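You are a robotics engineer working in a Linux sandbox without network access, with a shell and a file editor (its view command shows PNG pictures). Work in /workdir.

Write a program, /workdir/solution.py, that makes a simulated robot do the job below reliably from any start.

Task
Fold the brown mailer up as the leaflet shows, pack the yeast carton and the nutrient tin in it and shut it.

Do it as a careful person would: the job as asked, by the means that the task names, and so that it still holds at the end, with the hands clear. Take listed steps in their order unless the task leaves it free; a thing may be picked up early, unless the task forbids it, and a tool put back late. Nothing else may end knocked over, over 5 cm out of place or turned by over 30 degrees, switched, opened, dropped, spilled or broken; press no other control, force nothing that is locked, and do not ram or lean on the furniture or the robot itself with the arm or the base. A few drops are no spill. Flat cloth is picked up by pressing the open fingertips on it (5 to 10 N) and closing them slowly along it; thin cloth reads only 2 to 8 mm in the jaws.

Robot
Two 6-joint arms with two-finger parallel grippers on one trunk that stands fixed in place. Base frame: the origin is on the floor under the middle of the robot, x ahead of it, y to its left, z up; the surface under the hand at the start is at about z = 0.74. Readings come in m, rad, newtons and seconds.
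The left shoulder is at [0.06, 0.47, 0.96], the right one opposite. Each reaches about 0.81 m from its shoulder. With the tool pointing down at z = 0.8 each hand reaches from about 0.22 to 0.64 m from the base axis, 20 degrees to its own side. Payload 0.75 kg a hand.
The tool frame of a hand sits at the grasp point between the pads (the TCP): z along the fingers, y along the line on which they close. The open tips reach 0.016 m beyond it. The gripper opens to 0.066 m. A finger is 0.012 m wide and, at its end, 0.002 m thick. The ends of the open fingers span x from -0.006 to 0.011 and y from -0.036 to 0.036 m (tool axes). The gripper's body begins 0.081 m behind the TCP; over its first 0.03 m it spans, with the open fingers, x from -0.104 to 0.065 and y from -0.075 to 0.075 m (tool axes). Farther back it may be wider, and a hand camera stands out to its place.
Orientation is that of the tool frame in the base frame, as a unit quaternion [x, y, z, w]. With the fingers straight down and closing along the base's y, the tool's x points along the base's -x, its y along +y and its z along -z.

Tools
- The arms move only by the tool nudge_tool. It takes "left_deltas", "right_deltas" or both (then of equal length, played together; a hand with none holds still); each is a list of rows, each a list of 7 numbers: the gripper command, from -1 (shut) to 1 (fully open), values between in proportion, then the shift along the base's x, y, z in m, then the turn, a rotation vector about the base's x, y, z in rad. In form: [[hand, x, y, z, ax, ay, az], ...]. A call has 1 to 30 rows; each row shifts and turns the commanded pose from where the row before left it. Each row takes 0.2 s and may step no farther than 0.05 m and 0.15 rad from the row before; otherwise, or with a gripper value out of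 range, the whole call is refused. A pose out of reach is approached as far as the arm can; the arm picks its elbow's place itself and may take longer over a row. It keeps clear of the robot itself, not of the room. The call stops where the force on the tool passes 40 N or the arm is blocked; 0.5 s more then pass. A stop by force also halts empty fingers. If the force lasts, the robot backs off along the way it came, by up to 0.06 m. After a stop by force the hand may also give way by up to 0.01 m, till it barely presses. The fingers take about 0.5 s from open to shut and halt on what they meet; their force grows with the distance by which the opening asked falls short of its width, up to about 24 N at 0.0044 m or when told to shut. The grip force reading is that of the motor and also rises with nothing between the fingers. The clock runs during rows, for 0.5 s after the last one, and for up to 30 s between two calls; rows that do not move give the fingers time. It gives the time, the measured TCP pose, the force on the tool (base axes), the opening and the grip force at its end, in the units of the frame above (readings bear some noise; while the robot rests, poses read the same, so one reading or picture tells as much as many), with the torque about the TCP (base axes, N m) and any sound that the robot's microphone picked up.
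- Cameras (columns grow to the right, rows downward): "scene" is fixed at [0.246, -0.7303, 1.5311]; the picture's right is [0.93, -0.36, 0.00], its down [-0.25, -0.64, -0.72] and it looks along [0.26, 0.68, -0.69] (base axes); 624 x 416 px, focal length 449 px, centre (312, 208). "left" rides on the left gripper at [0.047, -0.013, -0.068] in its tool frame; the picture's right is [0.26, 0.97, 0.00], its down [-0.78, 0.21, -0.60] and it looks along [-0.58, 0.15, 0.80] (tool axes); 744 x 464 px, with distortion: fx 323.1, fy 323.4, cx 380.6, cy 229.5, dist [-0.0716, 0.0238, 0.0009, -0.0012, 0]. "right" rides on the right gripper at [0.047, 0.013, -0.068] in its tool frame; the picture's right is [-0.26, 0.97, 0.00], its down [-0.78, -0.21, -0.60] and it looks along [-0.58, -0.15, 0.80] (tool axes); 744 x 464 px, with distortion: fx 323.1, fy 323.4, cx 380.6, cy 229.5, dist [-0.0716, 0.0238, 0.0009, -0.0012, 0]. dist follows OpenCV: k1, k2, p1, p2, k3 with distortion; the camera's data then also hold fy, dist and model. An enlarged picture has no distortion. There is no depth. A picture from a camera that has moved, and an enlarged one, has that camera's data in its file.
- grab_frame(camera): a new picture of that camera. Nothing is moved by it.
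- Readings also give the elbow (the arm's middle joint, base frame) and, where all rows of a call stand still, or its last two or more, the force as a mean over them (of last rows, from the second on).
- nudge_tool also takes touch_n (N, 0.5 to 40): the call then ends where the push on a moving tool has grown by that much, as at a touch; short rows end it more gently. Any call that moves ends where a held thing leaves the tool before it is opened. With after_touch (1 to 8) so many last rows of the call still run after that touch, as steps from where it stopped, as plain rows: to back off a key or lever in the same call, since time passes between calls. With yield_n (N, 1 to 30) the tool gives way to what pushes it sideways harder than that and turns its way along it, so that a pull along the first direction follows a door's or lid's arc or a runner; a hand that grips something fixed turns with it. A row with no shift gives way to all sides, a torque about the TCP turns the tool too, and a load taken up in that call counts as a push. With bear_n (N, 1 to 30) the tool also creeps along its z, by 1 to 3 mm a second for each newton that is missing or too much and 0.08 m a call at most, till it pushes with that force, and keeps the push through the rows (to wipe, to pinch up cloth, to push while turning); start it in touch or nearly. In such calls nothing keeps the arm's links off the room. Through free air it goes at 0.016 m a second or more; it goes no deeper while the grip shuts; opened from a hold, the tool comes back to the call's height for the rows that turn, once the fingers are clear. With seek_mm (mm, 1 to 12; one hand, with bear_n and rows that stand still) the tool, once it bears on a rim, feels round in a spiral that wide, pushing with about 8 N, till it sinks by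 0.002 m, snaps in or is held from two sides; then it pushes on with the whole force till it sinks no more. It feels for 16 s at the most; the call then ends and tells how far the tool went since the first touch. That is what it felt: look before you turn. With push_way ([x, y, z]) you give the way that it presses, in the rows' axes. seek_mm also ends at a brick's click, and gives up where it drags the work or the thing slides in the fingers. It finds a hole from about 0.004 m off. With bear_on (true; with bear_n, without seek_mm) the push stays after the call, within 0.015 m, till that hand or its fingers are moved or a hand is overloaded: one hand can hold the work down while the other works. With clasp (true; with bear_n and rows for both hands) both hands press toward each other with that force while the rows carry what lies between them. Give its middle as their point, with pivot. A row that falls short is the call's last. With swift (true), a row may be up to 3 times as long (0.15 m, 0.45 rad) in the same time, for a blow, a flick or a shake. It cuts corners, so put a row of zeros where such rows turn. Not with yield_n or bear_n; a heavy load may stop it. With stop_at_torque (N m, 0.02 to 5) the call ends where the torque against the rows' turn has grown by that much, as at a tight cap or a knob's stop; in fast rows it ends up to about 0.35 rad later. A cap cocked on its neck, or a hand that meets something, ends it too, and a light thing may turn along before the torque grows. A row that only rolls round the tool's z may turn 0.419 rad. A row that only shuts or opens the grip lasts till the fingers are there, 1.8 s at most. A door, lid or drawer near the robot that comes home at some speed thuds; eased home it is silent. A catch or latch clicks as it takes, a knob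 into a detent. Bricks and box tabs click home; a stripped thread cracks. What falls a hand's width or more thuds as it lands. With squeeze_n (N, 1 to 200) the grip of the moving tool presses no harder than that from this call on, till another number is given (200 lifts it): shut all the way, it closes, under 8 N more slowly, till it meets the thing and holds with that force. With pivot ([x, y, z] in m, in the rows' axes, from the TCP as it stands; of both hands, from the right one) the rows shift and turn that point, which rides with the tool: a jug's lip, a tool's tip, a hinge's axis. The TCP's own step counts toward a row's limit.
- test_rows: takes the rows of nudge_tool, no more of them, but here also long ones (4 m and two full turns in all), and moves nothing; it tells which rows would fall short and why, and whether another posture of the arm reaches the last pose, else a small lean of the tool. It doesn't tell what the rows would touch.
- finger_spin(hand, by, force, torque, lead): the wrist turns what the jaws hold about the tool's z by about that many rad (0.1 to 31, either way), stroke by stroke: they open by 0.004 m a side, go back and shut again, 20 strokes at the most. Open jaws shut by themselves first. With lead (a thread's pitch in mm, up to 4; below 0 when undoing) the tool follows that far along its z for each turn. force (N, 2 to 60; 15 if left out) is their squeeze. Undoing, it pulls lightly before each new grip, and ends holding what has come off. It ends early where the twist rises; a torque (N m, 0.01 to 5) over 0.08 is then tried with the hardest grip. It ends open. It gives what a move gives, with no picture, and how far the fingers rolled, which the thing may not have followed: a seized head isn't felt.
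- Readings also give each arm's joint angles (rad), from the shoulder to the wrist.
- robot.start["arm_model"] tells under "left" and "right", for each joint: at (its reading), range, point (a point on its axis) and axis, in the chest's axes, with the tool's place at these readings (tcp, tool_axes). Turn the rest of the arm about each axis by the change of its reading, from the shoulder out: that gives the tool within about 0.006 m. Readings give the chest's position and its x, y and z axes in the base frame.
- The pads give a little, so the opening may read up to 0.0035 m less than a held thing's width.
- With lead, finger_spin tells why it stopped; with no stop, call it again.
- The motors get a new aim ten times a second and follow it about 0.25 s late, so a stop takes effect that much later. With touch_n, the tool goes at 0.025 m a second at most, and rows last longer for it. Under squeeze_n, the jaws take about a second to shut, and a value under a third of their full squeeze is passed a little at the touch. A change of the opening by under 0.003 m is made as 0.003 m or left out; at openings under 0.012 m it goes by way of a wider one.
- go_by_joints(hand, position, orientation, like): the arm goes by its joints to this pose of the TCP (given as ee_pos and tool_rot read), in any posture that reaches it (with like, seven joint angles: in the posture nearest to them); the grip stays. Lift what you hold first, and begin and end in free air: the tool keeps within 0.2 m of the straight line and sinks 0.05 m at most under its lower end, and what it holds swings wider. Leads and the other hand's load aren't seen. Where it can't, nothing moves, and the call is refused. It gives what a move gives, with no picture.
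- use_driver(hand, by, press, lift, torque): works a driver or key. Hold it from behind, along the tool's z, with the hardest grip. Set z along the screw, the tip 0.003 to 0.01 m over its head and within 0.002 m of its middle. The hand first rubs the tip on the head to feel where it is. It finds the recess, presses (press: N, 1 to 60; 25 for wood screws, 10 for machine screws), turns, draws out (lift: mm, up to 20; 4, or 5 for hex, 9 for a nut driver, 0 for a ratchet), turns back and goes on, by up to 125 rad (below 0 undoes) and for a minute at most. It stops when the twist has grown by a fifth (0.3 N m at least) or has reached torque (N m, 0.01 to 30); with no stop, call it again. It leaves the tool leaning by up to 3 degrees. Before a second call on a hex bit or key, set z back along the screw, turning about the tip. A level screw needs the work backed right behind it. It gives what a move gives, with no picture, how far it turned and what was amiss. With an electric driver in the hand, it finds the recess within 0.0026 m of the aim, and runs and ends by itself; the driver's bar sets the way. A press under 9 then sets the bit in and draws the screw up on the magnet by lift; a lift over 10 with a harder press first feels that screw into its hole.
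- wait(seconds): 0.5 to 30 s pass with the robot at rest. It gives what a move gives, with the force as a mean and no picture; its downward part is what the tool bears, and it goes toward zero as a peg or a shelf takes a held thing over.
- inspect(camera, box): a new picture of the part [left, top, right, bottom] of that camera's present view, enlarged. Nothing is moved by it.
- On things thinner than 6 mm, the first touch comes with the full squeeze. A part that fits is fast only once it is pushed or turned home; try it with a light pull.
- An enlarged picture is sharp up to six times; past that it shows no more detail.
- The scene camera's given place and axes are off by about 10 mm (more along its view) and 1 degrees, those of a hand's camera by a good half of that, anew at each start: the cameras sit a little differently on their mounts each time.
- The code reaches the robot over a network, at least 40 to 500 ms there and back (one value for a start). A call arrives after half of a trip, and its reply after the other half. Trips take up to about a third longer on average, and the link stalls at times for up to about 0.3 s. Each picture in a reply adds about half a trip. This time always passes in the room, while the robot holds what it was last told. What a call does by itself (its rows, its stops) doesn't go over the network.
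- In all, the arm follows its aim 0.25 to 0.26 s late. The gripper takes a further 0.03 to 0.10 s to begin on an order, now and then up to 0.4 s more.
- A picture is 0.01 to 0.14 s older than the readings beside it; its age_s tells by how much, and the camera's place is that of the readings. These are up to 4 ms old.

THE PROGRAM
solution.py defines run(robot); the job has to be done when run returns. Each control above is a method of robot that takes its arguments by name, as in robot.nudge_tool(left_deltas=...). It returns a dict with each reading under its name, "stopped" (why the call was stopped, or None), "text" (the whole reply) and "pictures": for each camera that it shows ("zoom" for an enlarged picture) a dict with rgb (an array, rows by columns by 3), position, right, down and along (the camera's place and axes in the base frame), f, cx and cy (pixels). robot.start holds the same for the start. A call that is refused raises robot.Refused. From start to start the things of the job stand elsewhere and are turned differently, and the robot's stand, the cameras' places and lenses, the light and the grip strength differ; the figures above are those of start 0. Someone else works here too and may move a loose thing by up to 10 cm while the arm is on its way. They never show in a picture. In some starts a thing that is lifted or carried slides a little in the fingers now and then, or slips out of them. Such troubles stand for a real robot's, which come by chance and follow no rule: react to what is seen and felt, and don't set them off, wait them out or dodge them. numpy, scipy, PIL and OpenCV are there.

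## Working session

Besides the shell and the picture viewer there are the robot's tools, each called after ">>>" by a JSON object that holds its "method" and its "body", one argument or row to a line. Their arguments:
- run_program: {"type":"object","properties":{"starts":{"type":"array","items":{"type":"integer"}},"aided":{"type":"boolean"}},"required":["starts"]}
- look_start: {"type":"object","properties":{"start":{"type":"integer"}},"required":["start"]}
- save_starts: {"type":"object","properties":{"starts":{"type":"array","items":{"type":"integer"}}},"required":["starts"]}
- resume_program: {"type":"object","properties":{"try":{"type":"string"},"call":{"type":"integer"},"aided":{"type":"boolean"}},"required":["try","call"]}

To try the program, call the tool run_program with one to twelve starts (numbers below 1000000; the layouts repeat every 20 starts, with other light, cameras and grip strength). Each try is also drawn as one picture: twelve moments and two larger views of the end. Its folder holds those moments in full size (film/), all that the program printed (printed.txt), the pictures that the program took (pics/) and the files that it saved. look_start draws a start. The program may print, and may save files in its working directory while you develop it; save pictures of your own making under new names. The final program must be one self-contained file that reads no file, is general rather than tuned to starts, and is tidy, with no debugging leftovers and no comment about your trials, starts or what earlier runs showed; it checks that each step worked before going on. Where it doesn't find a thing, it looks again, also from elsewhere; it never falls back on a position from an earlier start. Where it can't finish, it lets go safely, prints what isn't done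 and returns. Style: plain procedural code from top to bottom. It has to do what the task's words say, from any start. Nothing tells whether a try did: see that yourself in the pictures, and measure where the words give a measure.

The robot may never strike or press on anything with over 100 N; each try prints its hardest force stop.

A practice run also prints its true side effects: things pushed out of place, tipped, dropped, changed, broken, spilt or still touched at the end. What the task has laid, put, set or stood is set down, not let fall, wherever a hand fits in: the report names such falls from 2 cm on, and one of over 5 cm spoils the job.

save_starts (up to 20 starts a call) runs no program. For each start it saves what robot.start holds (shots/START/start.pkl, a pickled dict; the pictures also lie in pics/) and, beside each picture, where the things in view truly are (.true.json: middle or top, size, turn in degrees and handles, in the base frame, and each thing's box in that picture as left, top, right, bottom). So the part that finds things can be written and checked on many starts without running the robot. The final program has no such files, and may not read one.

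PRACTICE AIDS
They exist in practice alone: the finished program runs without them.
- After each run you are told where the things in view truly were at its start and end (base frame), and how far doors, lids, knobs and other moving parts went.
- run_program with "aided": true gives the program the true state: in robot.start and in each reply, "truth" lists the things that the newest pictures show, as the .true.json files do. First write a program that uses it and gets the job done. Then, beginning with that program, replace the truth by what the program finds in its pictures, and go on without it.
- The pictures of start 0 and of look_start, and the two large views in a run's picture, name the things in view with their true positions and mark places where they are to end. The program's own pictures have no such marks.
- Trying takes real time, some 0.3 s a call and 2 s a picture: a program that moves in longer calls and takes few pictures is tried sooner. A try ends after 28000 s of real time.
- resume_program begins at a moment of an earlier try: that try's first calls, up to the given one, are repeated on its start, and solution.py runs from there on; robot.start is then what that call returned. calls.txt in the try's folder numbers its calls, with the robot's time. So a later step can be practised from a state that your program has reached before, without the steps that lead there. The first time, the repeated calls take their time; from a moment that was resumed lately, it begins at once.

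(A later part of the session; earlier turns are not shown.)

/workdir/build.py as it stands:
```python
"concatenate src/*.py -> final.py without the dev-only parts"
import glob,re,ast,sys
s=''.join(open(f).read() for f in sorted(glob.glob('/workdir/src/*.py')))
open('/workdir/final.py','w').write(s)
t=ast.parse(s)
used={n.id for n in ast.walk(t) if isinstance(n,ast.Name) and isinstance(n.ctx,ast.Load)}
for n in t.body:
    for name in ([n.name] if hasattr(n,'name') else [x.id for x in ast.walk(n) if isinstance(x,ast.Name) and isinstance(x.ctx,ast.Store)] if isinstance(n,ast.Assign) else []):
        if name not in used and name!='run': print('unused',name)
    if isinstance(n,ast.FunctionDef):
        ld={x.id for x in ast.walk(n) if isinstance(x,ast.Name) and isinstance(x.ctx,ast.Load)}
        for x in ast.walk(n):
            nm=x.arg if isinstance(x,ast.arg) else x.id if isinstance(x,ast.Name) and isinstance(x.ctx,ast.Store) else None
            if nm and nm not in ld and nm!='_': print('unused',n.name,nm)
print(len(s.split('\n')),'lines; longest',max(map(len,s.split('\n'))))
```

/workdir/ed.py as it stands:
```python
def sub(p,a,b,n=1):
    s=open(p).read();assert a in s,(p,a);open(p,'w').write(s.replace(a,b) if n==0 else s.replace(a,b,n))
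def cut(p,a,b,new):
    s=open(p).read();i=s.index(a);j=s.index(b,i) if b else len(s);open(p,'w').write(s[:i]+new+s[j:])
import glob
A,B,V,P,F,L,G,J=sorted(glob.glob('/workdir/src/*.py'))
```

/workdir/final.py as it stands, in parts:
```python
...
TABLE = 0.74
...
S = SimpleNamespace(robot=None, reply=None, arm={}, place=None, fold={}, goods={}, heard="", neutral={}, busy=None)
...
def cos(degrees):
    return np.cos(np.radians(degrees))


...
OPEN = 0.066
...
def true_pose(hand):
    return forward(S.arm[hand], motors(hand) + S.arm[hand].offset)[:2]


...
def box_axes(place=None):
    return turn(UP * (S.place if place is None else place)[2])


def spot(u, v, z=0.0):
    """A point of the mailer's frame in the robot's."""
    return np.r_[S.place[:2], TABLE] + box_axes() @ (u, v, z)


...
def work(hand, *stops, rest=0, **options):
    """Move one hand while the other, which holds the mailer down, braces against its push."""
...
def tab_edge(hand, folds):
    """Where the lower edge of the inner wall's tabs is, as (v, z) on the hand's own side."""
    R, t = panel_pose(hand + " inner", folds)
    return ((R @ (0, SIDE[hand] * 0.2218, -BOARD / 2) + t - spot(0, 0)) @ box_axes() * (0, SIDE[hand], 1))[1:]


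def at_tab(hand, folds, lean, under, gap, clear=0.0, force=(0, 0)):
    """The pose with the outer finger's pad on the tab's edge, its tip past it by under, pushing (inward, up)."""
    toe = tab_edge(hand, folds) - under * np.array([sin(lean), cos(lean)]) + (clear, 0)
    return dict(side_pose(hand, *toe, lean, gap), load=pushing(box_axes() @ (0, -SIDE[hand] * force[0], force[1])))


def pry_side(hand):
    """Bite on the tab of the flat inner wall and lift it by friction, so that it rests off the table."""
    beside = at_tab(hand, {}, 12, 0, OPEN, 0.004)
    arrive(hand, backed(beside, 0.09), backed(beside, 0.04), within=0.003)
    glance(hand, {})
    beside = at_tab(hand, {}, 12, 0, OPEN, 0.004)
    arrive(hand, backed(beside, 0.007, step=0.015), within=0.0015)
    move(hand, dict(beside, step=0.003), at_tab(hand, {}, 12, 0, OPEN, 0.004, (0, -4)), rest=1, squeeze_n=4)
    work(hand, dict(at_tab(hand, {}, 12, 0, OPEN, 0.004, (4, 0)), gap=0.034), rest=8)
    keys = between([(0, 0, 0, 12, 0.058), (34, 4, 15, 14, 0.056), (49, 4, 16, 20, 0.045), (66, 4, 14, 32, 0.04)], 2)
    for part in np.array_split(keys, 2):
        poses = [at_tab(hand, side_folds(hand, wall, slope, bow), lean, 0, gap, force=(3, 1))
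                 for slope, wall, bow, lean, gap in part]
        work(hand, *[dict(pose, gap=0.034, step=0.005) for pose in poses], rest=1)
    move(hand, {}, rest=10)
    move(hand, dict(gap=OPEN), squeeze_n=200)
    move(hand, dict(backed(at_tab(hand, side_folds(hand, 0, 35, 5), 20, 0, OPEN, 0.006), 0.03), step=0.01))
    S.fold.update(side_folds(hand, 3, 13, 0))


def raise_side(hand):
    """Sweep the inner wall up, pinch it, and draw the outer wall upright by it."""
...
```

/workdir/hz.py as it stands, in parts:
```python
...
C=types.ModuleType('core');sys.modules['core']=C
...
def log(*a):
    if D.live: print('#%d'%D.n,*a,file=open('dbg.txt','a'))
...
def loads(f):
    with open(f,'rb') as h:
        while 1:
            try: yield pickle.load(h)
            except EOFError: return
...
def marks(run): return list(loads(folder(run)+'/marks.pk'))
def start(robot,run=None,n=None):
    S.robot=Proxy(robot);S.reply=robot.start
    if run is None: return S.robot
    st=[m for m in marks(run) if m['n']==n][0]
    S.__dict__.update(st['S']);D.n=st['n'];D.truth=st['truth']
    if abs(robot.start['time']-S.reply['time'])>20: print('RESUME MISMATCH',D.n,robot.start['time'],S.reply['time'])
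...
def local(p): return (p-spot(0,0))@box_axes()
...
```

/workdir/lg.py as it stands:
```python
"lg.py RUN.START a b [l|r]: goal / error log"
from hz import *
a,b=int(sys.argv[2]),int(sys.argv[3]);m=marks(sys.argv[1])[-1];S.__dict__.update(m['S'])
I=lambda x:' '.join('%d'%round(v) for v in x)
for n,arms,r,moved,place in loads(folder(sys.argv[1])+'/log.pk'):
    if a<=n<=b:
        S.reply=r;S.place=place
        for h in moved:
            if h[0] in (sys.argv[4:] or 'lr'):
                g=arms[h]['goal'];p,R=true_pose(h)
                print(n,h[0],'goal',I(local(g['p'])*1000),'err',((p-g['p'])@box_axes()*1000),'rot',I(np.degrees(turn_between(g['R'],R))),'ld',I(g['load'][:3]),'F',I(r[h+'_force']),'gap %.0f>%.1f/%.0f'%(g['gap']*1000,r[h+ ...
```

>>> {"method": "run_program", "body": {
  "starts": [156,160,153],
  "aided": true
}}

```text
start 156: the program ran to its end; ended at 975 s after 478 calls; force stops 0; side effects: none; picture: runs/071_start156/film.png
truly, at the start (base frame, m): brown mailer middle [0.328, -0.084, 0.741], turned -74.0 degrees; yeast carton middle [0.287, 0.336, 0.749], turned -42.0 degrees; brown mailer inside top [0.332, -0.083, 0.743], turned -74.0 degrees; nutrient tin middle [0.215, -0.342, 0.749], turned -116.0 degrees; brown mailer right wall top middle [0.37, -0.236, 0.741], turned to 0.0 degrees (shut 90.0, open 0.0); brown mailer right outer wall middle [0.361, -0.204, 0.741], turned to 0.0 degrees (shut 90.0, open 0.0); brown mailer right inner wall middle [0.379, -0.269, 0.741], turned to 0.0 degrees (shut 90.0, open 0.0); brown mailer right back ear middle [0.447, -0.173, 0.741], turned to 0.0 degrees (shut 90.0, open 0.0); brown mailer right front ear middle [0.272, -0.222, 0.741], turned to -0.0 degrees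 (shut 90.0, open 0.0); brown mailer right lid wing middle [0.533, -0.136, 0.741], turned to 0.0 degrees (shut 90.0, open 0.0); brown mailer back wall middle [0.417, -0.06, 0.741], turned to -0.0 degrees (shut 90.0, open 0.0); brown mailer front wall middle [0.24, -0.109, 0.741], turned to 0.0 degrees (shut 90.0, open 0.0); brown mailer lid middle [0.504, -0.035, 0.741], turned to -0.0 degrees (shut 90.0, open 0.0); brown mailer left outer wall middle [0.295, 0.035, 0.741], turned to 0.0 degrees (shut 90.0, open 0.0); brown mailer left wall top middle [0.285, 0.068, 0.741], turned to 0.0 degrees (shut 90.0, open 0.0); brown mailer left inner wall middle [0.276, 0.1, 0.741], turned to 0.0 degrees (shut 90.0, open 0.0)
truly, at the end (base frame, m): brown mailer middle [0.355, 0.084, 0.741], turned -90.0 degrees; yeast carton middle [0.369, 0.457, 0.749], turned -90.0 degrees; brown mailer inside top [0.359, 0.085, 0.743], turned -90.0 degrees; nutrient tin middle [0.215, -0.342, 0.749], turned -116.0 degrees; brown mailer right lid wing middle [0.419, -0.02, 0.864], turned to -0.0 degrees (shut 90.0, open 0.0); brown mailer left lid wing middle [0.417, 0.19, 0.864], turned to 1.3 degrees (shut 90.0, open 0.0); brown mailer right wall top middle [0.356, -0.006, 0.802], turned to 94.1 degrees (shut 90.0, open 0.0); brown mailer left wall top middle [0.354, 0.175, 0.802], turned to 93.7 degrees (shut 90.0, open 0.0); brown mailer tuck flap middle [0.419, 0.085, 0.949], turned to -0.1 degrees (shut 90.0, open 0.0); brown mailer right outer wall middle [0.356, -0.009, 0.772], turned to 89.6 degrees (shut 90.0, open 0.0); brown mailer right front ear middle [0.322, -0.006, 0.771], turned to 89.5 degrees (shut 90.0, open 0.0); brown mailer right inner wall middle [0.356, -0.002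, 0.772], turned to 85.2 degrees (shut 90.0, open 0.0); brown mailer left outer wall middle [0.354, 0.178, 0.772], turned to 89.6 degrees (shut 90.0, open 0.0); brown mailer left front ear middle [0.32, 0.174, 0.771], turned to 89.5 degrees (shut 90.0, open 0.0); brown mailer right back ear middle [0.39, -0.005, 0.771], turned to 89.5 degrees (shut 90.0, open 0.0); brown mailer left inner wall middle [0.354, 0.171, 0.772], turned to 85.6 degrees (shut 90.0, open 0.0)
truly, parts that move: brown mailer right wall top turns from 90 (shut) to 0 (open) degrees: 0 at the start, -0.2 to 99.3 on the way, 94.1 at the end; brown mailer right outer wall turns from 90 (shut) to 0 (open) degrees: 0 at the start, -0.2 to 90.4 on the way, 89.6 at the end; brown mailer right inner wall turns from 90 (shut) to 0 (open) degrees: 0 at the start, 0 to 101.7 on the way, 85.2 at the end; brown mailer right back ear turns from 90 (shut) to 0 (open) degrees: 0 at the start, -5.2 to 144.2 on the way, 89.5 at the end; brown mailer right front ear turns from 90 (shut) to 0 (open) degrees: -0 at the start, -27.1 to 148.2 on the way, 89.5 at the end; brown mailer right lid wing turns from 90 (shut) to 0 (open) degrees: 0 at the start, 0 to 0 on the way, -0 at the end; brown mailer back wall turns from 90 (shut) to 0 (open) degrees: -0 at the start, -0 to 89.3 on the way, 89.3 at the end; brown mailer front wall turns from 90 (shut) to 0 (open) degrees: 0 at the start, 0 to 147.9 on the way, 90 at the end

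start 160: the program ran to its end; ended at 1111 s after 504 calls; force stops 0; side effects: none; picture: runs/071_start160/film.png
truly, at the start (base frame, m): brown mailer middle [0.336, 0.055, 0.741], turned -100.0 degrees; yeast carton middle [0.536, 0.36, 0.749], turned -179.0 degrees; brown mailer inside top [0.34, 0.054, 0.743], turned -100.0 degrees; nutrient tin middle [0.466, -0.263, 0.749], turned 156.0 degrees; brown mailer right wall top middle [0.309, -0.101, 0.741], turned to 0.0 degrees (shut 90.0, open 0.0); brown mailer right inner wall middle [0.303, -0.134, 0.741], turned to 0.0 degrees (shut 90.0, open 0.0); brown mailer right outer wall middle [0.314, -0.067, 0.741], turned to 0.0 degrees (shut 90.0, open 0.0); brown mailer right back ear middle [0.405, -0.076, 0.741], turned to 0.0 degrees (shut 90.0, open 0.0); brown mailer right front ear middle [0.226, -0.045, 0.741], turned to -0.0 degrees (shut 90.0, open 0.0); brown mailer left wall top middle [0.363, 0.21, 0.741], turned to 0.0 degrees (shut 90.0, open 0.0); brown mailer left inner wall middle [0.369, 0.243, 0.741], turned to 0.0 degrees (shut 90.0, open 0.0); brown mailer left outer wall middle [0.357, 0.177, 0.741], turned to 0.0 degrees (shut 90.0, open 0.0); brown mailer right lid wing middle [0.499, -0.08, 0.741], turned to 0.0 degrees (shut 90.0, open 0.0); brown mailer back wall middle [0.427, 0.039, 0.741], turned to -0.0 degrees (shut 90.0, open 0.0); brown mailer left front ear middle [0.267, 0.186, 0.741], turned to -0.0 degrees (shut 90.0, open 0.0); brown mailer left back ear middle [0.445, 0.155, 0.741], turned to 0.0 degrees (shut 90.0, open 0.0)
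truly, at the end (base frame, m): brown mailer middle [0.352, 0.073, 0.741], turned -89.0 degrees; yeast carton middle [0.369, 0.454, 0.749], turned -90.0 degrees; brown mailer inside top [0.356, 0.073, 0.743], turned -89.0 degrees; nutrient tin middle [0.466, -0.263, 0.749], turned 156.0 degrees; brown mailer left lid wing middle [0.414, 0.179, 0.864], turned to 1.2 degrees (shut 90.0, open 0.0); brown mailer right lid wing middle [0.417, -0.031, 0.864], turned to -0.0 degrees (shut 90.0, open 0.0); brown mailer left wall top middle [0.351, 0.163, 0.802], turned to 93.2 degrees (shut 90.0, open 0.0); brown mailer right wall top middle [0.353, -0.017, 0.802], turned to 93.6 degrees (shut 90.0, open 0.0); brown mailer tuck flap middle [0.417, 0.074, 0.949], turned to -0.1 degrees (shut 90.0, open 0.0); brown mailer left outer wall middle [0.351, 0.167, 0.772], turned to 89.6 degrees (shut 90.0, open 0.0); brown mailer left front ear middle [0.317, 0.163, 0.771], turned to 89.5 degrees (shut 90.0, open 0.0); brown mailer left inner wall middle [0.351, 0.16, 0.772], turned to 86.1 degrees (shut 90.0, open 0.0); brown mailer right outer wall middle [0.353, -0.02, 0.772], turned to 89.6 degrees (shut 90.0, open 0.0); brown mailer left back ear middle [0.386, 0.164, 0.771], turned to 89.5 degrees (shut 90.0, open 0.0); brown mailer right front ear middle [0.319, -0.017, 0.771], turned to 89.5 degrees (shut 90.0, open 0.0); brown mailer right inner wall middle [0.353, -0.013, 0.772], turned to 85.7 degrees (shut 90.0, open 0.0)
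truly, parts that move: brown mailer right wall top turns from 90 (shut) to 0 (open) degrees: 0 at the start, -0.3 to 99.2 on the way, 93.6 at the end; brown mailer right inner wall turns from 90 (shut) to 0 (open) degrees: 0 at the start, 0 to 110.4 on the way, 85.7 at the end; brown mailer right outer wall turns from 90 (shut) to 0 (open) degrees: 0 at the start, -0.3 to 90.4 on the way, 89.6 at the end; brown mailer right back ear turns from 90 (shut) to 0 (open) degrees: 0 at the start, -6.4 to 142.7 on the way, 89.6 at the end; brown mailer right front ear turns from 90 (shut) to 0 (open) degrees: -0 at the start, -27.9 to 148.4 on the way, 89.5 at the end; brown mailer left wall top turns from 90 (shut) to 0 (open) degrees: 0 at the start, 0 to 99.1 on the way, 93.2 at the end; brown mailer left inner wall turns from 90 (shut) to 0 (open) degrees: 0 at the start, 0 to 109.5 on the way, 86.1 at the end; brown mailer left outer wall turns from 90 (shut) to 0 (open) degrees: 0 at the start, -0.8 to 90.4 on the way, 89.6 at the end
Drawing back, as the side fell back flat.

start 153: the program ran to its end; ended at 1143 s after 535 calls; force stops 0; side effects: none; picture: runs/071_start153/film.png
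truly, at the start (base frame, m): brown mailer middle [0.277, -0.053, 0.741], turned -82.0 degrees; yeast carton middle [0.363, 0.313, 0.749], turned 116.0 degrees; brown mailer inside top [0.281, -0.053, 0.743], turned -82.0 degrees; nutrient tin middle [0.371, -0.415, 0.749], turned -22.0 degrees; brown mailer left back ear middle [0.35, 0.076, 0.741], turned to 0.0 degrees (shut 90.0, open 0.0); brown mailer left outer wall middle [0.259, 0.069, 0.741], turned to 0.0 degrees (shut 90.0, open 0.0); brown mailer left wall top middle [0.255, 0.103, 0.741], turned to 0.0 degrees (shut 90.0, open 0.0); brown mailer left inner wall middle [0.25, 0.136, 0.741], turned to 0.0 degrees (shut 90.0, open 0.0); brown mailer left lid wing middle [0.444, 0.077, 0.741], turned to 0.0 degrees (shut 90.0, open 0.0); brown mailer right back ear middle [0.384, -0.156, 0.741], turned to 0.0 degrees (shut 90.0, open 0.0); brown mailer right wall top middle [0.3, -0.21, 0.741], turned to 0.0 degrees (shut 90.0, open 0.0); brown mailer back wall middle [0.369, -0.04, 0.741], turned to -0.0 degrees (shut 90.0, open 0.0); brown mailer right inner wall middle [0.305, -0.243, 0.741], turned to 0.0 degrees (shut 90.0, open 0.0); brown mailer right outer wall middle [0.295, -0.176, 0.741], turned to 0.0 degrees (shut 90.0, open 0.0); brown mailer lid middle [0.458, -0.027, 0.741], turned to -0.0 degrees (shut 90.0, open 0.0); brown mailer right lid wing middle [0.474, -0.13, 0.741], turned to 0.0 degrees (shut 90.0, open 0.0)
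truly, at the end (base frame, m): brown mailer middle [0.351, 0.078, 0.741], turned -90.0 degrees; yeast carton middle [0.361, 0.459, 0.749], turned 90.0 degrees; brown mailer inside top [0.355, 0.078, 0.743], turned -90.0 degrees; nutrient tin middle [0.371, -0.415, 0.749], turned -22.0 degrees; brown mailer right lid wing middle [0.413, -0.027, 0.864], turned to -0.1 degrees (shut 90.0, open 0.0); brown mailer left lid wing middle [0.411, 0.183, 0.864], turned to 1.3 degrees (shut 90.0, open 0.0); brown mailer right wall top middle [0.352, -0.013, 0.803], turned to 89.1 degrees (shut 90.0, open 0.0); brown mailer left wall top middle [0.351, 0.168, 0.802], turned to 93.7 degrees (shut 90.0, open 0.0); brown mailer tuck flap middle [0.411, 0.078, 0.949], turned to -1.1 degrees (shut 90.0, open 0.0); brown mailer right outer wall middle [0.352, -0.016, 0.772], turned to 89.5 degrees (shut 90.0, open 0.0); brown mailer right front ear middle [0.318, -0.013, 0.771], turned to 89.5 degrees (shut 90.0, open 0.0); brown mailer right inner wall middle [0.352, -0.009, 0.773], turned to 90.2 degrees (shut 90.0, open 0.0); brown mailer left outer wall middle [0.351, 0.171, 0.772], turned to 89.6 degrees (shut 90.0, open 0.0); brown mailer left front ear middle [0.316, 0.168, 0.771], turned to 89.5 degrees (shut 90.0, open 0.0); brown mailer right back ear middle [0.386, -0.012, 0.771], turned to 89.5 degrees (shut 90.0, open 0.0); brown mailer left inner wall middle [0.351, 0.164, 0.772], turned to 85.6 degrees (shut 90.0, open 0.0)
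truly, parts that move: brown mailer left back ear turns from 90 (shut) to 0 (open) degrees: 0 at the start, -0.8 to 143.5 on the way, 89.5 at the end; brown mailer left outer wall turns from 90 (shut) to 0 (open) degrees: 0 at the start, -0.1 to 90.4 on the way, 89.6 at the end; brown mailer left wall top turns from 90 (shut) to 0 (open) degrees: 0 at the start, 0 to 98.7 on the way, 93.7 at the end; brown mailer left inner wall turns from 90 (shut) to 0 (open) degrees: 0 at the start, 0 to 109.5 on the way, 85.6 at the end; brown mailer left lid wing turns from 90 (shut) to 0 (open) degrees: 0 at the start, 0 to 8.3 on the way, 1.3 at the end; brown mailer right back ear turns from 90 (shut) to 0 (open) degrees: 0 at the start, -5.8 to 146.5 on the way, 89.5 at the end; brown mailer right wall top turns from 90 (shut) to 0 (open) degrees: 0 at the start, -0.2 to 99.3 on the way, 89.1 at the end; brown mailer back wall turns from 90 (shut) to 0 (open) degrees: -0 at the start, -0 to 89.4 on the way, 89.4 at the end
Drawing back, as the side fell back flat.
```

```bash
cd /workdir && cp final_070.py solution.py; for s in 156 160 153; do echo "--- $s"; awk '/== pry/{p=1} /== (lock|lift)/{p=0} p||/CAL/' runs/071_start$s/dbg.txt | cut -c1-125 | grep -v -E "WITHDRAW|posts" | head -42; done
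```

```text
--- 156
#24 CAL True [ -4   1   2   5  -9 -25] [-18   0  -9  60  10  -6] (1,2,-1)
#88 CAL True [ -3   0   3   5 -10 -24] [-18  -2  -7  60  10  -7] (1,1,-0)
#350 == pry left t=691
#352  glance  n92/1.00 e(1,2,-0) d(-4,2,1) | F=90 @(357,89,1)
#356    spy l[-31 193  7]g55/4  @(357,88,0)
#358    spy l[-33 186 47]g33/1 lo=13 lt=12 li=12 @(357,87,0)
#360    spy l[-32 165 80]g33/1 lo=31 @(357,87,0)
#365  glance lt=18 n63/0.60 e(2,3,0) d(0,0,0) | lo=12 lt=0 li=1 @(357,87,0)
#378 EXAM lo=36 lt=7 F=86 B=68 Lid=0 n784/0.93 e(0,2,-0) | true F=86 lo=36 lt=4 li=12 @(356,87,1)
#420 == pry right t=843
#423  glance  n78/0.71 e(2,0,-0) d(1,-1,0) | F=90 @(358,86,1) tilt1
#427    spy r[ -31 -193  8]g58/4  @(358,87,1) tilt1
#429    spy r[ -32 -183  49]g35/1 ro=15 rt=13 ri=12 @(358,87,1)
#431    spy r[ -31 -166  80]g35/1 ro=28 @(358,87,1)
#436  glance rt=14 n61/0.54 e(4,-1,-0) d(0,0,0) | ro=10 rt=0 ri=0 @(358,87,1)
#449 EXAM ro=35 rt=8 F=89 B=88 Lid=-1 n688/0.91 e(-0,1,-1) | true rbe=83 ro=35 rt=5 ri=11 @(357,85,1)
--- 160
#24 CAL True [ 13   2  -1 -47 -15  -5] [ -8  -4  -4  49 -19 -60] (4,3,0)
#75 CAL True [ 13   2  -2 -47 -14  -5] [ -9  -4  -4  48 -19 -60] (4,3,0)
#324 == pry left t=695
#326  glance  n99/0.96 e(3,4,0) d(-3,-0,1) | F=90 @(351,84,1)
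#332    spy l[-33 196  7]g64/5  @(351,84,1)
#334    spy l[-33 184 46]g36/0  @(350,84,1)
#336    spy l[-34 166 76]g36/0  @(350,84,1)
#341  glance lt=-5 n86/0.80 e(4,4,0) d(-0,-0,0) |  @(350,84,1)
#341 UNFINISHED the side fell back flat lift_side:92 raise_side:321 l[-32 206 65]g66/0 r[-62 -40 36]g2/22
#352 EXAM lo=-1 lt=2 F=87 B=69 Lid=-0 n730/0.93 e(3,3,0) | true F=87 @(350,84,1)
#357 == pry left t=763
#359  glance  n102/1.00 e(4,3,-0) d(-1,0,0) |  @(348,84,2)
#363    spy l[-31 192  7]g59/4  @(348,83,1)
#365    spy l[-31 186 48]g48/3 lo=4 lt=17 li=15 @(349,83,1)
#367    spy l[-31 166 79]g35/1 lo=25 lt=19 li=11 @(349,83,1)
#372  glance lt=17 n80/0.76 e(5,5,0) d(0,0,-0) | lo=8 lt=7 li=0 @(348,83,1)
#385 EXAM lo=37 lt=6 F=87 B=68 Lid=0 n766/0.93 e(3,3,0) | true lo=36 li=9 @(346,84,2)
#434 == pry right t=940
#436  glance  n90/0.88 e(4,2,0) d(-1,-2,0) | F=91 @(354,85,0)
#440    spy r[ -29 -191  8]g61/4  @(354,86,1)
#442    spy r[ -31 -187  45]g47/2 ro=5 rt=15 ri=14 @(354,86,0)
#444    spy r[ -33 -165  78]g35/1 ro=19 rt=25 @(354,86,0)
#450  glance rt=18 n95/0.89 e(5,2,0) d(1,0,-0) | ro=5 rt=10 ri=5 @(354,86,0)
#463 EXAM ro=35 rt=12 F=89 B=88 Lid=-1 n679/0.87 e(2,2,0) | true rbe=82 ro=36 ri=8 @(354,85,0)
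--- 153
#24 CAL True [  9   0   1  14 -46  68] [ 12   3   0 -64   1  20] (3,-3,-0)
#88 CAL True [ 10   0   0  14 -47  70] [ 11   3   2 -65   1  18] (5,-4,-1)
#352 == pry left t=745
#354  glance  n107/1.00 e(5,-4,-1) d(-0,1,0) | F=89 @(353,96,1)
#358    spy l[-33 195  7]g64/4  @(353,96,1)
#360    spy l[-33 182 48]g35/0  @(353,96,1)
#362    spy l[-32 164 80]g35/0  @(353,96,1)
#367  glance lt=-5 n90/0.83 e(5,-4,-0) d(-0,-0,0) |  @(353,96,1)
#367 UNFINISHED the side fell back flat lift_side:92 raise_side:321 l[-30 206 66]g66/0 r[-64 -40 36]g2/24
#378 EXAM lo=-1 lt=1 F=87 B=69 Lid=3 n722/0.91 e(4,-5,-0) | true  @(353,96,1)
#384 == pry left t=811
#386  glance  n111/1.00 e(5,-4,-1) d(1,2,0) |  @(353,97,2)
#390    spy l[-30 193  7]g57/3  @(353,96,1)
#392    spy l[-31 186 47]g48/2 lt=18 li=15 @(353,96,2)
#394    spy l[-32 165 78]g33/0 lt=11 li=4 @(353,96,1)
#399  glance lt=9 n91/0.83 e(5,-5,-0) d(0,-1,-0) |  @(353,96,1)
#413 EXAM lo=36 lt=13 F=87 B=69 Lid=3 n678/0.91 e(5,-4,-1) | true lo=36 lt=15 li=7 @(351,97,2)
#459 == pry right t=974
#461  glance  n88/0.97 e(5,-5,-0) d(-1,1,-0) |  @(352,100,1)
#466    spy r[ -30 -193  9]g57/3  @(352,101,1) tilt1
#468    spy r[ -31 -187  48]g46/3 ro=4 rt=16 ri=15 @(351,102,1)
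#470    spy r[ -31 -166  82]g34/0 ro=18 rt=30 @(351,102,1)
#476  glance rt=14 n90/0.99 e(5,-6,-0) d(-1,1,0) | ro=4 rt=12 ri=0 @(351,102,1)
#489 EXAM ro=37 rt=9 F=89 B=88 Lid=0 n628/0.81 e(4,-5,-1) | true rbe=84 ro=36 rt=16 ri=4 @(351,99,1)
```

```bash
cd /workdir && python3 lg.py 71.160 328 331 l; python3 lg.py 71.160 360 362 l; python3 lg.py 71.153 355 357 l; python3 lg.py 71.153 387 389 l; cat > t38.py <<'EOF'
"toe's distance from the tab after the bite"
from hz import *
for run in sys.argv[1:]:
  for d in sorted(glob.glob('/workdir/runs/%03d_*'%int(run))):
    S.__dict__.update(list(loads(d+'/marks.pk'))[-1]['S']);o=[]
    for n,arms,r,moved,place in loads(d+'/log.pk'):
        for h in moved:
            g=arms[h]['goal']
            if abs(g['gap']-0.034)<1e-6 and g['p'][2]<TABLE+0.012:
                S.reply,S.place=r,place;p=local(true_pose(h)[0]);gap=r[h+'_finger_gap']
                o.append('%s%.1f/%.0f'%(h[0],1000*(abs(p[1])+gap/2*cos(12)-0.2218),gap*1000))
    print(d.split('start')[1],*o,end=' | ')
EOF
python3 t38.py 64 65 71
```

```text
328 l goal -32 195 14 err [ 1.1 -1.3  0.5] rot 0 0 0 ld 0 0 0 F 8 -3 -7 gap 66>65.8/0
329 l goal -32 195 14 err [ 0.9 -0.8  0.2] rot 0 0 0 ld 0 0 0 F 10 -5 -6 gap 66>65.8/0
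330 l goal -32 194 7 err [-1.1  1.7  0.5] rot 0 0 0 ld 0 0 -4 F -10 8 21 gap 66>66.0/0
331 l goal -32 194 7 err [-0.9  2.2  0.2] rot 0 0 0 ld 0 -4 0 F -13 16 18 gap 34>64.2/5
360 l goal -32 195 14 err [-0.4  0.2  0.6] rot 0 0 -1 ld 0 0 0 F -4 3 6 gap 66>65.5/0
361 l goal -32 194 7 err [-0.9  0.2  0.6] rot 0 0 -1 ld 0 0 -4 F -10 7 18 gap 66>66.0/1
362 l goal -32 194 7 err [ 0.9 -1.4  0.3] rot 0 0 -1 ld 0 -4 0 F -4 8 6 gap 34>59.3/4
355 l goal -32 195 14 err [ 0.1 -0.3 -0.6] rot 0 0 0 ld 0 0 0 F 1 1 6 gap 66>65.8/0
356 l goal -32 194 7 err [-1.3  0.2  0.4] rot 0 0 0 ld 0 0 -4 F -11 10 20 gap 66>66.0/0
357 l goal -32 194 7 err [-1.2  1.5  0.1] rot 0 1 0 ld 0 -4 0 F -13 15 15 gap 34>63.5/4
387 l goal -32 195 14 err [0.3 0.5 1. ] rot 0 0 0 ld 0 0 0 F -6 5 5 gap 66>66.0/0
388 l goal -32 194 7 err [0.7 0.4 0.7] rot 0 0 0 ld 0 0 -4 F -8 5 16 gap 66>66.0/0
389 l goal -32 194 7 err [ 1.8 -0.5  0.1] rot 0 0 0 ld 0 -4 0 F -7 9 3 gap 34>57.3/3
102 l0.2/58 r0.1/62 | 105 l-1.3/57 r-1.1/60 | 106 l-1.3/56 r-0.8/57 | 108 l-0.1/57 r-0.9/61 | 110 l-1.2/58 r-0.6/59 | 111 l-0.6/58 r4.5/64 | 113 l-0.2/58 r-0.9/58 | 117 l-1.3/56 r0.6/59 | 118 l-0.6/58 r-0.7/57 | 119 l-0.2/60 r-1.4/60 | 120 | 33 l-0.1/60 r-0.4/59 | 120 l-0.7/57 r-0.5/60 | 121 l-1.3/58 r-0.4/60 | 122 l-0.1/60 r-0.3/58 | 123 l-1.4/56 r-0.5/58 | 124 l-1.2/56 r-1.1/57 | 125 l-1.0/62 r-0.7/60 | 126 l-1.1/58 r-0.4/57 | 127 l4.4/63 l-1.0/56 r-0.5/63 | 129 l-1.3/55 r-1.2/56 | 132 l-0.4/60 r4.2/64 | 134 l-0.2/56 r-0.4/60 | 136 l-1.2/57 r4.5/64 | 153 l4.3/64 l-0.8/57 r-1.3/57 | 156 l-1.6/55 r-0.8/58 | 160 l5.3/64 l-0.7/59 r-1.0/61 | 
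```

```bash
cd /workdir && cat > /tmp/e.py <<'EOF'
from ed import *
sub(F,"""    work(hand, dict(at_tab(hand, {}, 12, 0, OPEN, 0.004, (4, 0)), gap=0.034), rest=8)
""","""    for relief in (0, 3, 5, 7):  # a fingertip that bears too hard on the table sticks short of the tab
        work(hand, dict(at_tab(hand, {}, 12, 0, OPEN, 0.004, (4, relief)), gap=0.034), rest=8)
        middle = (true_pose(hand)[0] - spot(0, 0)) @ box_axes()
        if abs(middle[1]) + cos(12) * S.reply[hand + "_finger_gap"] / 2 < tab_edge(hand, {})[0] + 0.0015:
            break
""")
EOF
python3 - < /tmp/e.py && python3 build.py && cat > solution.py <<'EOF'
import sys; sys.path.insert(0,'/workdir')
from hz import *
@guarded
def run(robot):
    start(robot,*(('71.160',324) if robot.start['time']<720 else ('71.153',352)))
    C.pry_side('left');C.raise_side('left')
EOF
```

```text
1705 lines; longest 120
```

>>> {"method": "resume_program", "body": {
  "try": "071_start160",
  "call": 324,
  "aided": true
}}

```text
start 160: the program ran to its end; ended at 752 s after 24 calls; force stops 0; side effects: refill front is still touched; picture: runs/072_start160/film.png
truly, at the start (base frame, m): brown mailer middle [0.336, 0.055, 0.741], turned -100.0 degrees; yeast carton middle [0.536, 0.36, 0.749], turned -179.0 degrees; brown mailer inside top [0.34, 0.054, 0.743], turned -100.0 degrees; nutrient tin middle [0.466, -0.263, 0.749], turned 156.0 degrees; brown mailer right wall top middle [0.309, -0.101, 0.741], turned to 0.0 degrees (shut 90.0, open 0.0); brown mailer right inner wall middle [0.303, -0.134, 0.741], turned to 0.0 degrees (shut 90.0, open 0.0); brown mailer right outer wall middle [0.314, -0.067, 0.741], turned to 0.0 degrees (shut 90.0, open 0.0); brown mailer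 right back ear middle [0.405, -0.076, 0.741], turned to 0.0 degrees (shut 90.0, open 0.0); brown mailer right front ear middle [0.226, -0.045, 0.741], turned to -0.0 degrees (shut 90.0, open 0.0); brown mailer left wall top middle [0.363, 0.21, 0.741], turned to 0.0 degrees (shut 90.0, open 0.0); brown mailer left inner wall middle [0.369, 0.243, 0.741], turned to 0.0 degrees (shut 90.0, open 0.0); brown mailer left outer wall middle [0.357, 0.177, 0.741], turned to 0.0 degrees (shut 90.0, open 0.0); brown mailer right lid wing middle [0.499, -0.08, 0.741], turned to 0.0 degrees (shut 90.0, open 0.0); brown mailer back wall middle [0.427, 0.039, 0.741], turned to -0.0 degrees (shut 90.0, open 0.0); brown mailer left front ear middle [0.267, 0.186, 0.741], turned to -0.0 degrees (shut 90.0, open 0.0); brown mailer left back ear middle [0.445, 0.155, 0.741], turned to 0.0 degrees (shut 90.0, open 0.0)
truly, at the end (base frame, m): brown mailer middle [0.35, 0.084, 0.742], turned -88.0 degrees; yeast carton middle [0.369, 0.454, 0.749], turned -90.0 degrees; brown mailer inside top [0.354, 0.084, 0.743], turned -88.0 degrees; nutrient tin middle [0.466, -0.263, 0.749], turned 156.0 degrees; brown mailer front wall middle [0.288, 0.082, 0.772], turned to 89.6 degrees (shut 90.0, open 0.0); brown mailer left inner wall middle [0.345, 0.244, 0.811], turned to 5.7 degrees (shut 90.0, open 0.0); brown mailer left wall top middle [0.346, 0.227, 0.782], turned to 15.3 degrees (shut 90.0, open 0.0); brown mailer right outer wall middle [0.354, -0.04, 0.742], turned to 0.7 degrees (shut 90.0, open 0.0); brown mailer right back ear middle [0.4, -0.009, 0.779], turned to 82.0 degrees (shut 90.0, open 0.0); brown mailer right wall top middle [0.355, -0.074, 0.742], turned to 0.4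 degrees (shut 90.0, open 0.0); brown mailer left outer wall middle [0.346, 0.201, 0.761], turned to 38.3 degrees (shut 90.0, open 0.0); brown mailer left front ear middle [0.313, 0.174, 0.771], turned to 86.3 degrees (shut 90.0, open 0.0); brown mailer back wall middle [0.423, 0.086, 0.77], turned to 68.2 degrees (shut 90.0, open 0.0); brown mailer left back ear middle [0.394, 0.178, 0.779], turned to 83.7 degrees (shut 90.0, open 0.0); brown mailer left lid wing middle [0.454, 0.192, 0.855], turned to 1.3 degrees (shut 90.0, open 0.0); brown mailer right inner wall middle [0.356, -0.107, 0.743], turned to 0.2 degrees (shut 90.0, open 0.0)
truly, parts that move: brown mailer right wall top turns from 90 (shut) to 0 (open) degrees: 0 at the start, -0.3 to 0.6 on the way, 0.4 at the end; brown mailer right inner wall turns from 90 (shut) to 0 (open) degrees: 0 at the start, 0 to 0.3 on the way, 0.2 at the end; brown mailer right outer wall turns from 90 (shut) to 0 (open) degrees: 0 at the start, -0.3 to 2.9 on the way, 0.7 at the end; brown mailer right back ear turns from 90 (shut) to 0 (open) degrees: 0 at the start, -6.4 to 142.7 on the way, 82 at the end; brown mailer right front ear turns from 90 (shut) to 0 (open) degrees: -0 at the start, -27.9 to 148.4 on the way, 85.6 at the end; brown mailer left wall top turns from 90 (shut) to 0 (open) degrees: 0 at the start, 0 to 33.8 on the way, 15.3 at the end; brown mailer left inner wall turns from 90 (shut) to 0 (open) degrees: 0 at the start, -0.9 to 17 on the way, 5.7 at the end; brown mailer left outer wall turns from 90 (shut) to 0 (open) degrees: 0 at the start, -0.8 to 76.7 on the way, 38.3 at the end
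```

>>> {"method": "resume_program", "body": {
  "try": "071_start153",
  "call": 352,
  "aided": true
}}

```text
start 153: the program ran to its end; ended at 798 s after 23 calls; force stops 0; side effects: refill front is still touched; picture: runs/073_start153/film.png
truly, at the start (base frame, m): brown mailer middle [0.277, -0.053, 0.741], turned -82.0 degrees; yeast carton middle [0.363, 0.313, 0.749], turned 116.0 degrees; brown mailer inside top [0.281, -0.053, 0.743], turned -82.0 degrees; nutrient tin middle [0.371, -0.415, 0.749], turned -22.0 degrees; brown mailer left back ear middle [0.35, 0.076, 0.741], turned to 0.0 degrees (shut 90.0, open 0.0); brown mailer left outer wall middle [0.259, 0.069, 0.741], turned to 0.0 degrees (shut 90.0, open 0.0); brown mailer left wall top middle [0.255, 0.103, 0.741], turned to 0.0 degrees (shut 90.0, open 0.0); brown mailer left inner wall middle [0.25, 0.136, 0.741], turned to 0.0 degrees (shut 90.0, open 0.0); brown mailer left lid wing middle [0.444, 0.077, 0.741], turned to 0.0 degrees (shut 90.0, open 0.0); brown mailer right back ear middle [0.384, -0.156, 0.741], turned to 0.0 degrees (shut 90.0, open 0.0); brown mailer right wall top middle [0.3, -0.21, 0.741], turned to 0.0 degrees (shut 90.0, open 0.0); brown mailer back wall middle [0.369, -0.04, 0.741], turned to -0.0 degrees (shut 90.0, open 0.0); brown mailer right inner wall middle [0.305, -0.243, 0.741], turned to 0.0 degrees (shut 90.0, open 0.0); brown mailer right outer wall middle [0.295, -0.176, 0.741], turned to 0.0 degrees (shut 90.0, open 0.0); brown mailer lid middle [0.458, -0.027, 0.741], turned to -0.0 degrees (shut 90.0, open 0.0); brown mailer right lid wing middle [0.474, -0.13, 0.741], turned to 0.0 degrees (shut 90.0, open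 0.0)
truly, at the end (base frame, m): brown mailer middle [0.35, 0.095, 0.742], turned -88.0 degrees; yeast carton middle [0.361, 0.459, 0.749], turned 90.0 degrees; brown mailer inside top [0.354, 0.095, 0.743], turned -88.0 degrees; nutrient tin middle [0.371, -0.415, 0.749], turned -22.0 degrees; brown mailer front wall middle [0.288, 0.093, 0.772], turned to 89.3 degrees (shut 90.0, open 0.0); brown mailer right front ear middle [0.319, 0.002, 0.771], turned to 85.0 degrees (shut 90.0, open 0.0); brown mailer left inner wall middle [0.345, 0.258, 0.809], turned to 6.4 degrees (shut 90.0, open 0.0); brown mailer left wall top middle [0.346, 0.239, 0.781], turned to 13.5 degrees (shut 90.0, open 0.0); brown mailer right outer wall middle [0.354, -0.029, 0.742], turned to 0.7 degrees (shut 90.0, open 0.0); brown mailer right back ear middle [0.399, 0.004, 0.779], turned to 84.4 degrees (shut 90.0, open 0.0); brown mailer right wall top middle [0.355, -0.063, 0.742], turned to 0.5 degrees (shut 90.0, open 0.0); brown mailer left outer wall middle [0.347, 0.213, 0.76], turned to 37.0 degrees (shut 90.0, open 0.0); brown mailer left front ear middle [0.313, 0.185, 0.771], turned to 86.8 degrees (shut 90.0, open 0.0); brown mailer back wall middle [0.423, 0.097, 0.77], turned to 69.2 degrees (shut 90.0, open 0.0); brown mailer left lid wing middle [0.449, 0.203, 0.857], turned to 1.4 degrees (shut 90.0, open 0.0); brown mailer left back ear middle [0.394, 0.19, 0.778], turned to 82.6 degrees (shut 90.0, open 0.0)
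truly, parts that move: brown mailer left back ear turns from 90 (shut) to 0 (open) degrees: 0 at the start, -5.8 to 143.5 on the way, 82.6 at the end; brown mailer left outer wall turns from 90 (shut) to 0 (open) degrees: 0 at the start, -0.1 to 74.6 on the way, 37 at the end; brown mailer left wall top turns from 90 (shut) to 0 (open) degrees: 0 at the start, 0 to 30.1 on the way, 13.5 at the end; brown mailer left inner wall turns from 90 (shut) to 0 (open) degrees: 0 at the start, 0 to 18.4 on the way, 6.4 at the end; brown mailer left lid wing turns from 90 (shut) to 0 (open) degrees: 0 at the start, 0 to 8.3 on the way, 1.4 at the end; brown mailer right back ear turns from 90 (shut) to 0 (open) degrees: 0 at the start, -5.8 to 146.5 on the way, 84.4 at the end; brown mailer right wall top turns from 90 (shut) to 0 (open) degrees: 0 at the start, -0.2 to 0.5 on the way, 0.5 at the end; brown mailer back wall turns from 90 (shut) to 0 (open) degrees: -0 at the start, -0 to 78.2 on the way, 69.2 at the end
```

```bash
cd /workdir && cp final_070.py solution.py; python3 lg.py 72.160 329 337 l; cut -c1-130 runs/072_*/dbg.txt; python3 lg.py 73.153 355 363 l;  cut -c1-130 runs/073_*/dbg.txt; python3 t38.py 72 73
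```

```text
329 l goal -32 195 14 err [-1.6  0.4 -1.2] rot 0 0 0 ld 0 0 0 F -1 0 3 gap 66>65.8/0
330 l goal -32 195 14 err [-0.  -0.2  0.6] rot 0 0 0 ld 0 0 0 F 6 -3 -6 gap 66>65.8/0
331 l goal -32 194 7 err [0.4 0.6 0.6] rot 0 0 0 ld 0 0 -4 F -8 8 15 gap 66>66.0/1
332 l goal -32 194 7 err [ 0.2  1.6 -0. ] rot 0 0 0 ld 0 -4 0 F -9 14 11 gap 34>63.7/4
333 l goal -32 194 7 err [ 2.5 -2.3  1.8] rot 0 0 0 ld 0 -4 3 F -6 7 4 gap 34>61.1/2
334 l goal -32 186 45 err [3.4 1.2 2.2] rot 0 0 0 ld 0 -3 1 F 0 6 -6 gap 34>47.6/3
335 l goal -32 167 77 err [ 0.4 -1.8  1.2] rot 0 0 -1 ld 0 -3 1 F 1 -2 3 gap 34>34.3/0
336 l goal -32 167 77 err [ 0.4 -1.8  1.2] rot 0 0 -1 ld 0 -3 1 F 0 -2 5 gap 34>34.3/0
337 l goal -32 167 77 err [ 0.6 -2.2  1.5] rot 0 0 -1 ld 0 -3 1 F 2 0 4 gap 66>66.0/0
#326  glance  n99/0.96 e(4,4,0) d(-3,-0,1) | F=90 B=68 lfe=86 lbe=84 rfe=86 rbe=82 @(351,84,1)
#340  glance lt=6 n83/0.79 e(3,3,0) d(-0,-2,-0) | lt=9 li=3 @(351,83,1)
#348 == end t=751
355 l goal -32 195 14 err [ 0.2 -0.6 -0.6] rot 0 0 0 ld 0 0 0 F 3 0 5 gap 66>65.8/0
356 l goal -32 194 7 err [-1.   0.6  0.5] rot 0 0 0 ld 0 0 -4 F -5 7 21 gap 66>66.0/0
357 l goal -32 194 7 err [ 0.7 -1.4  0.4] rot 0 0 0 ld 0 -4 0 F -4 9 5 gap 34>58.2/3
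358 l goal -32 186 45 err [ 0.7 -0.1  2.5] rot 0 0 -1 ld 0 -3 1 F 0 6 -7 gap 34>45.1/3
359 l goal -32 167 77 err [-1.1 -3.4  3.3] rot -1 0 -1 ld 0 -3 1 F 2 -3 4 gap 34>34.5/0
360 l goal -32 167 77 err [-1.1 -3.4  3.3] rot -1 0 -1 ld 0 -3 1 F 1 -2 4 gap 34>34.5/0
361 l goal -32 167 77 err [-1.3 -2.9  2.8] rot -1 0 -1 ld 0 -3 1 F 0 -2 4 gap 66>66.0/0
362 l goal -32 196 78 err [ 0.4 -0.5  2.1] rot 0 0 0 ld 0 0 0 F -2 1 -9 gap 66>66.0/0
363 l goal -32 205 66 err [2.  0.4 0.4] rot 0 0 0 ld 0 0 0 F -8 4 5 gap 66>66.0/0
#354  glance  n107/1.00 e(6,-4,-1) d(0,1,0) | F=89 B=69 lfe=87 lbe=82 rfe=85 rbe=84 @(353,96,1)
#364  glance lt=5 n91/0.83 e(5,-5,-1) d(-0,-2,-0) | lt=8 @(353,95,1)
#375 == end t=798
160 l4.5/64 l-0.7/61 | 153 l-1.3/58 | 
```

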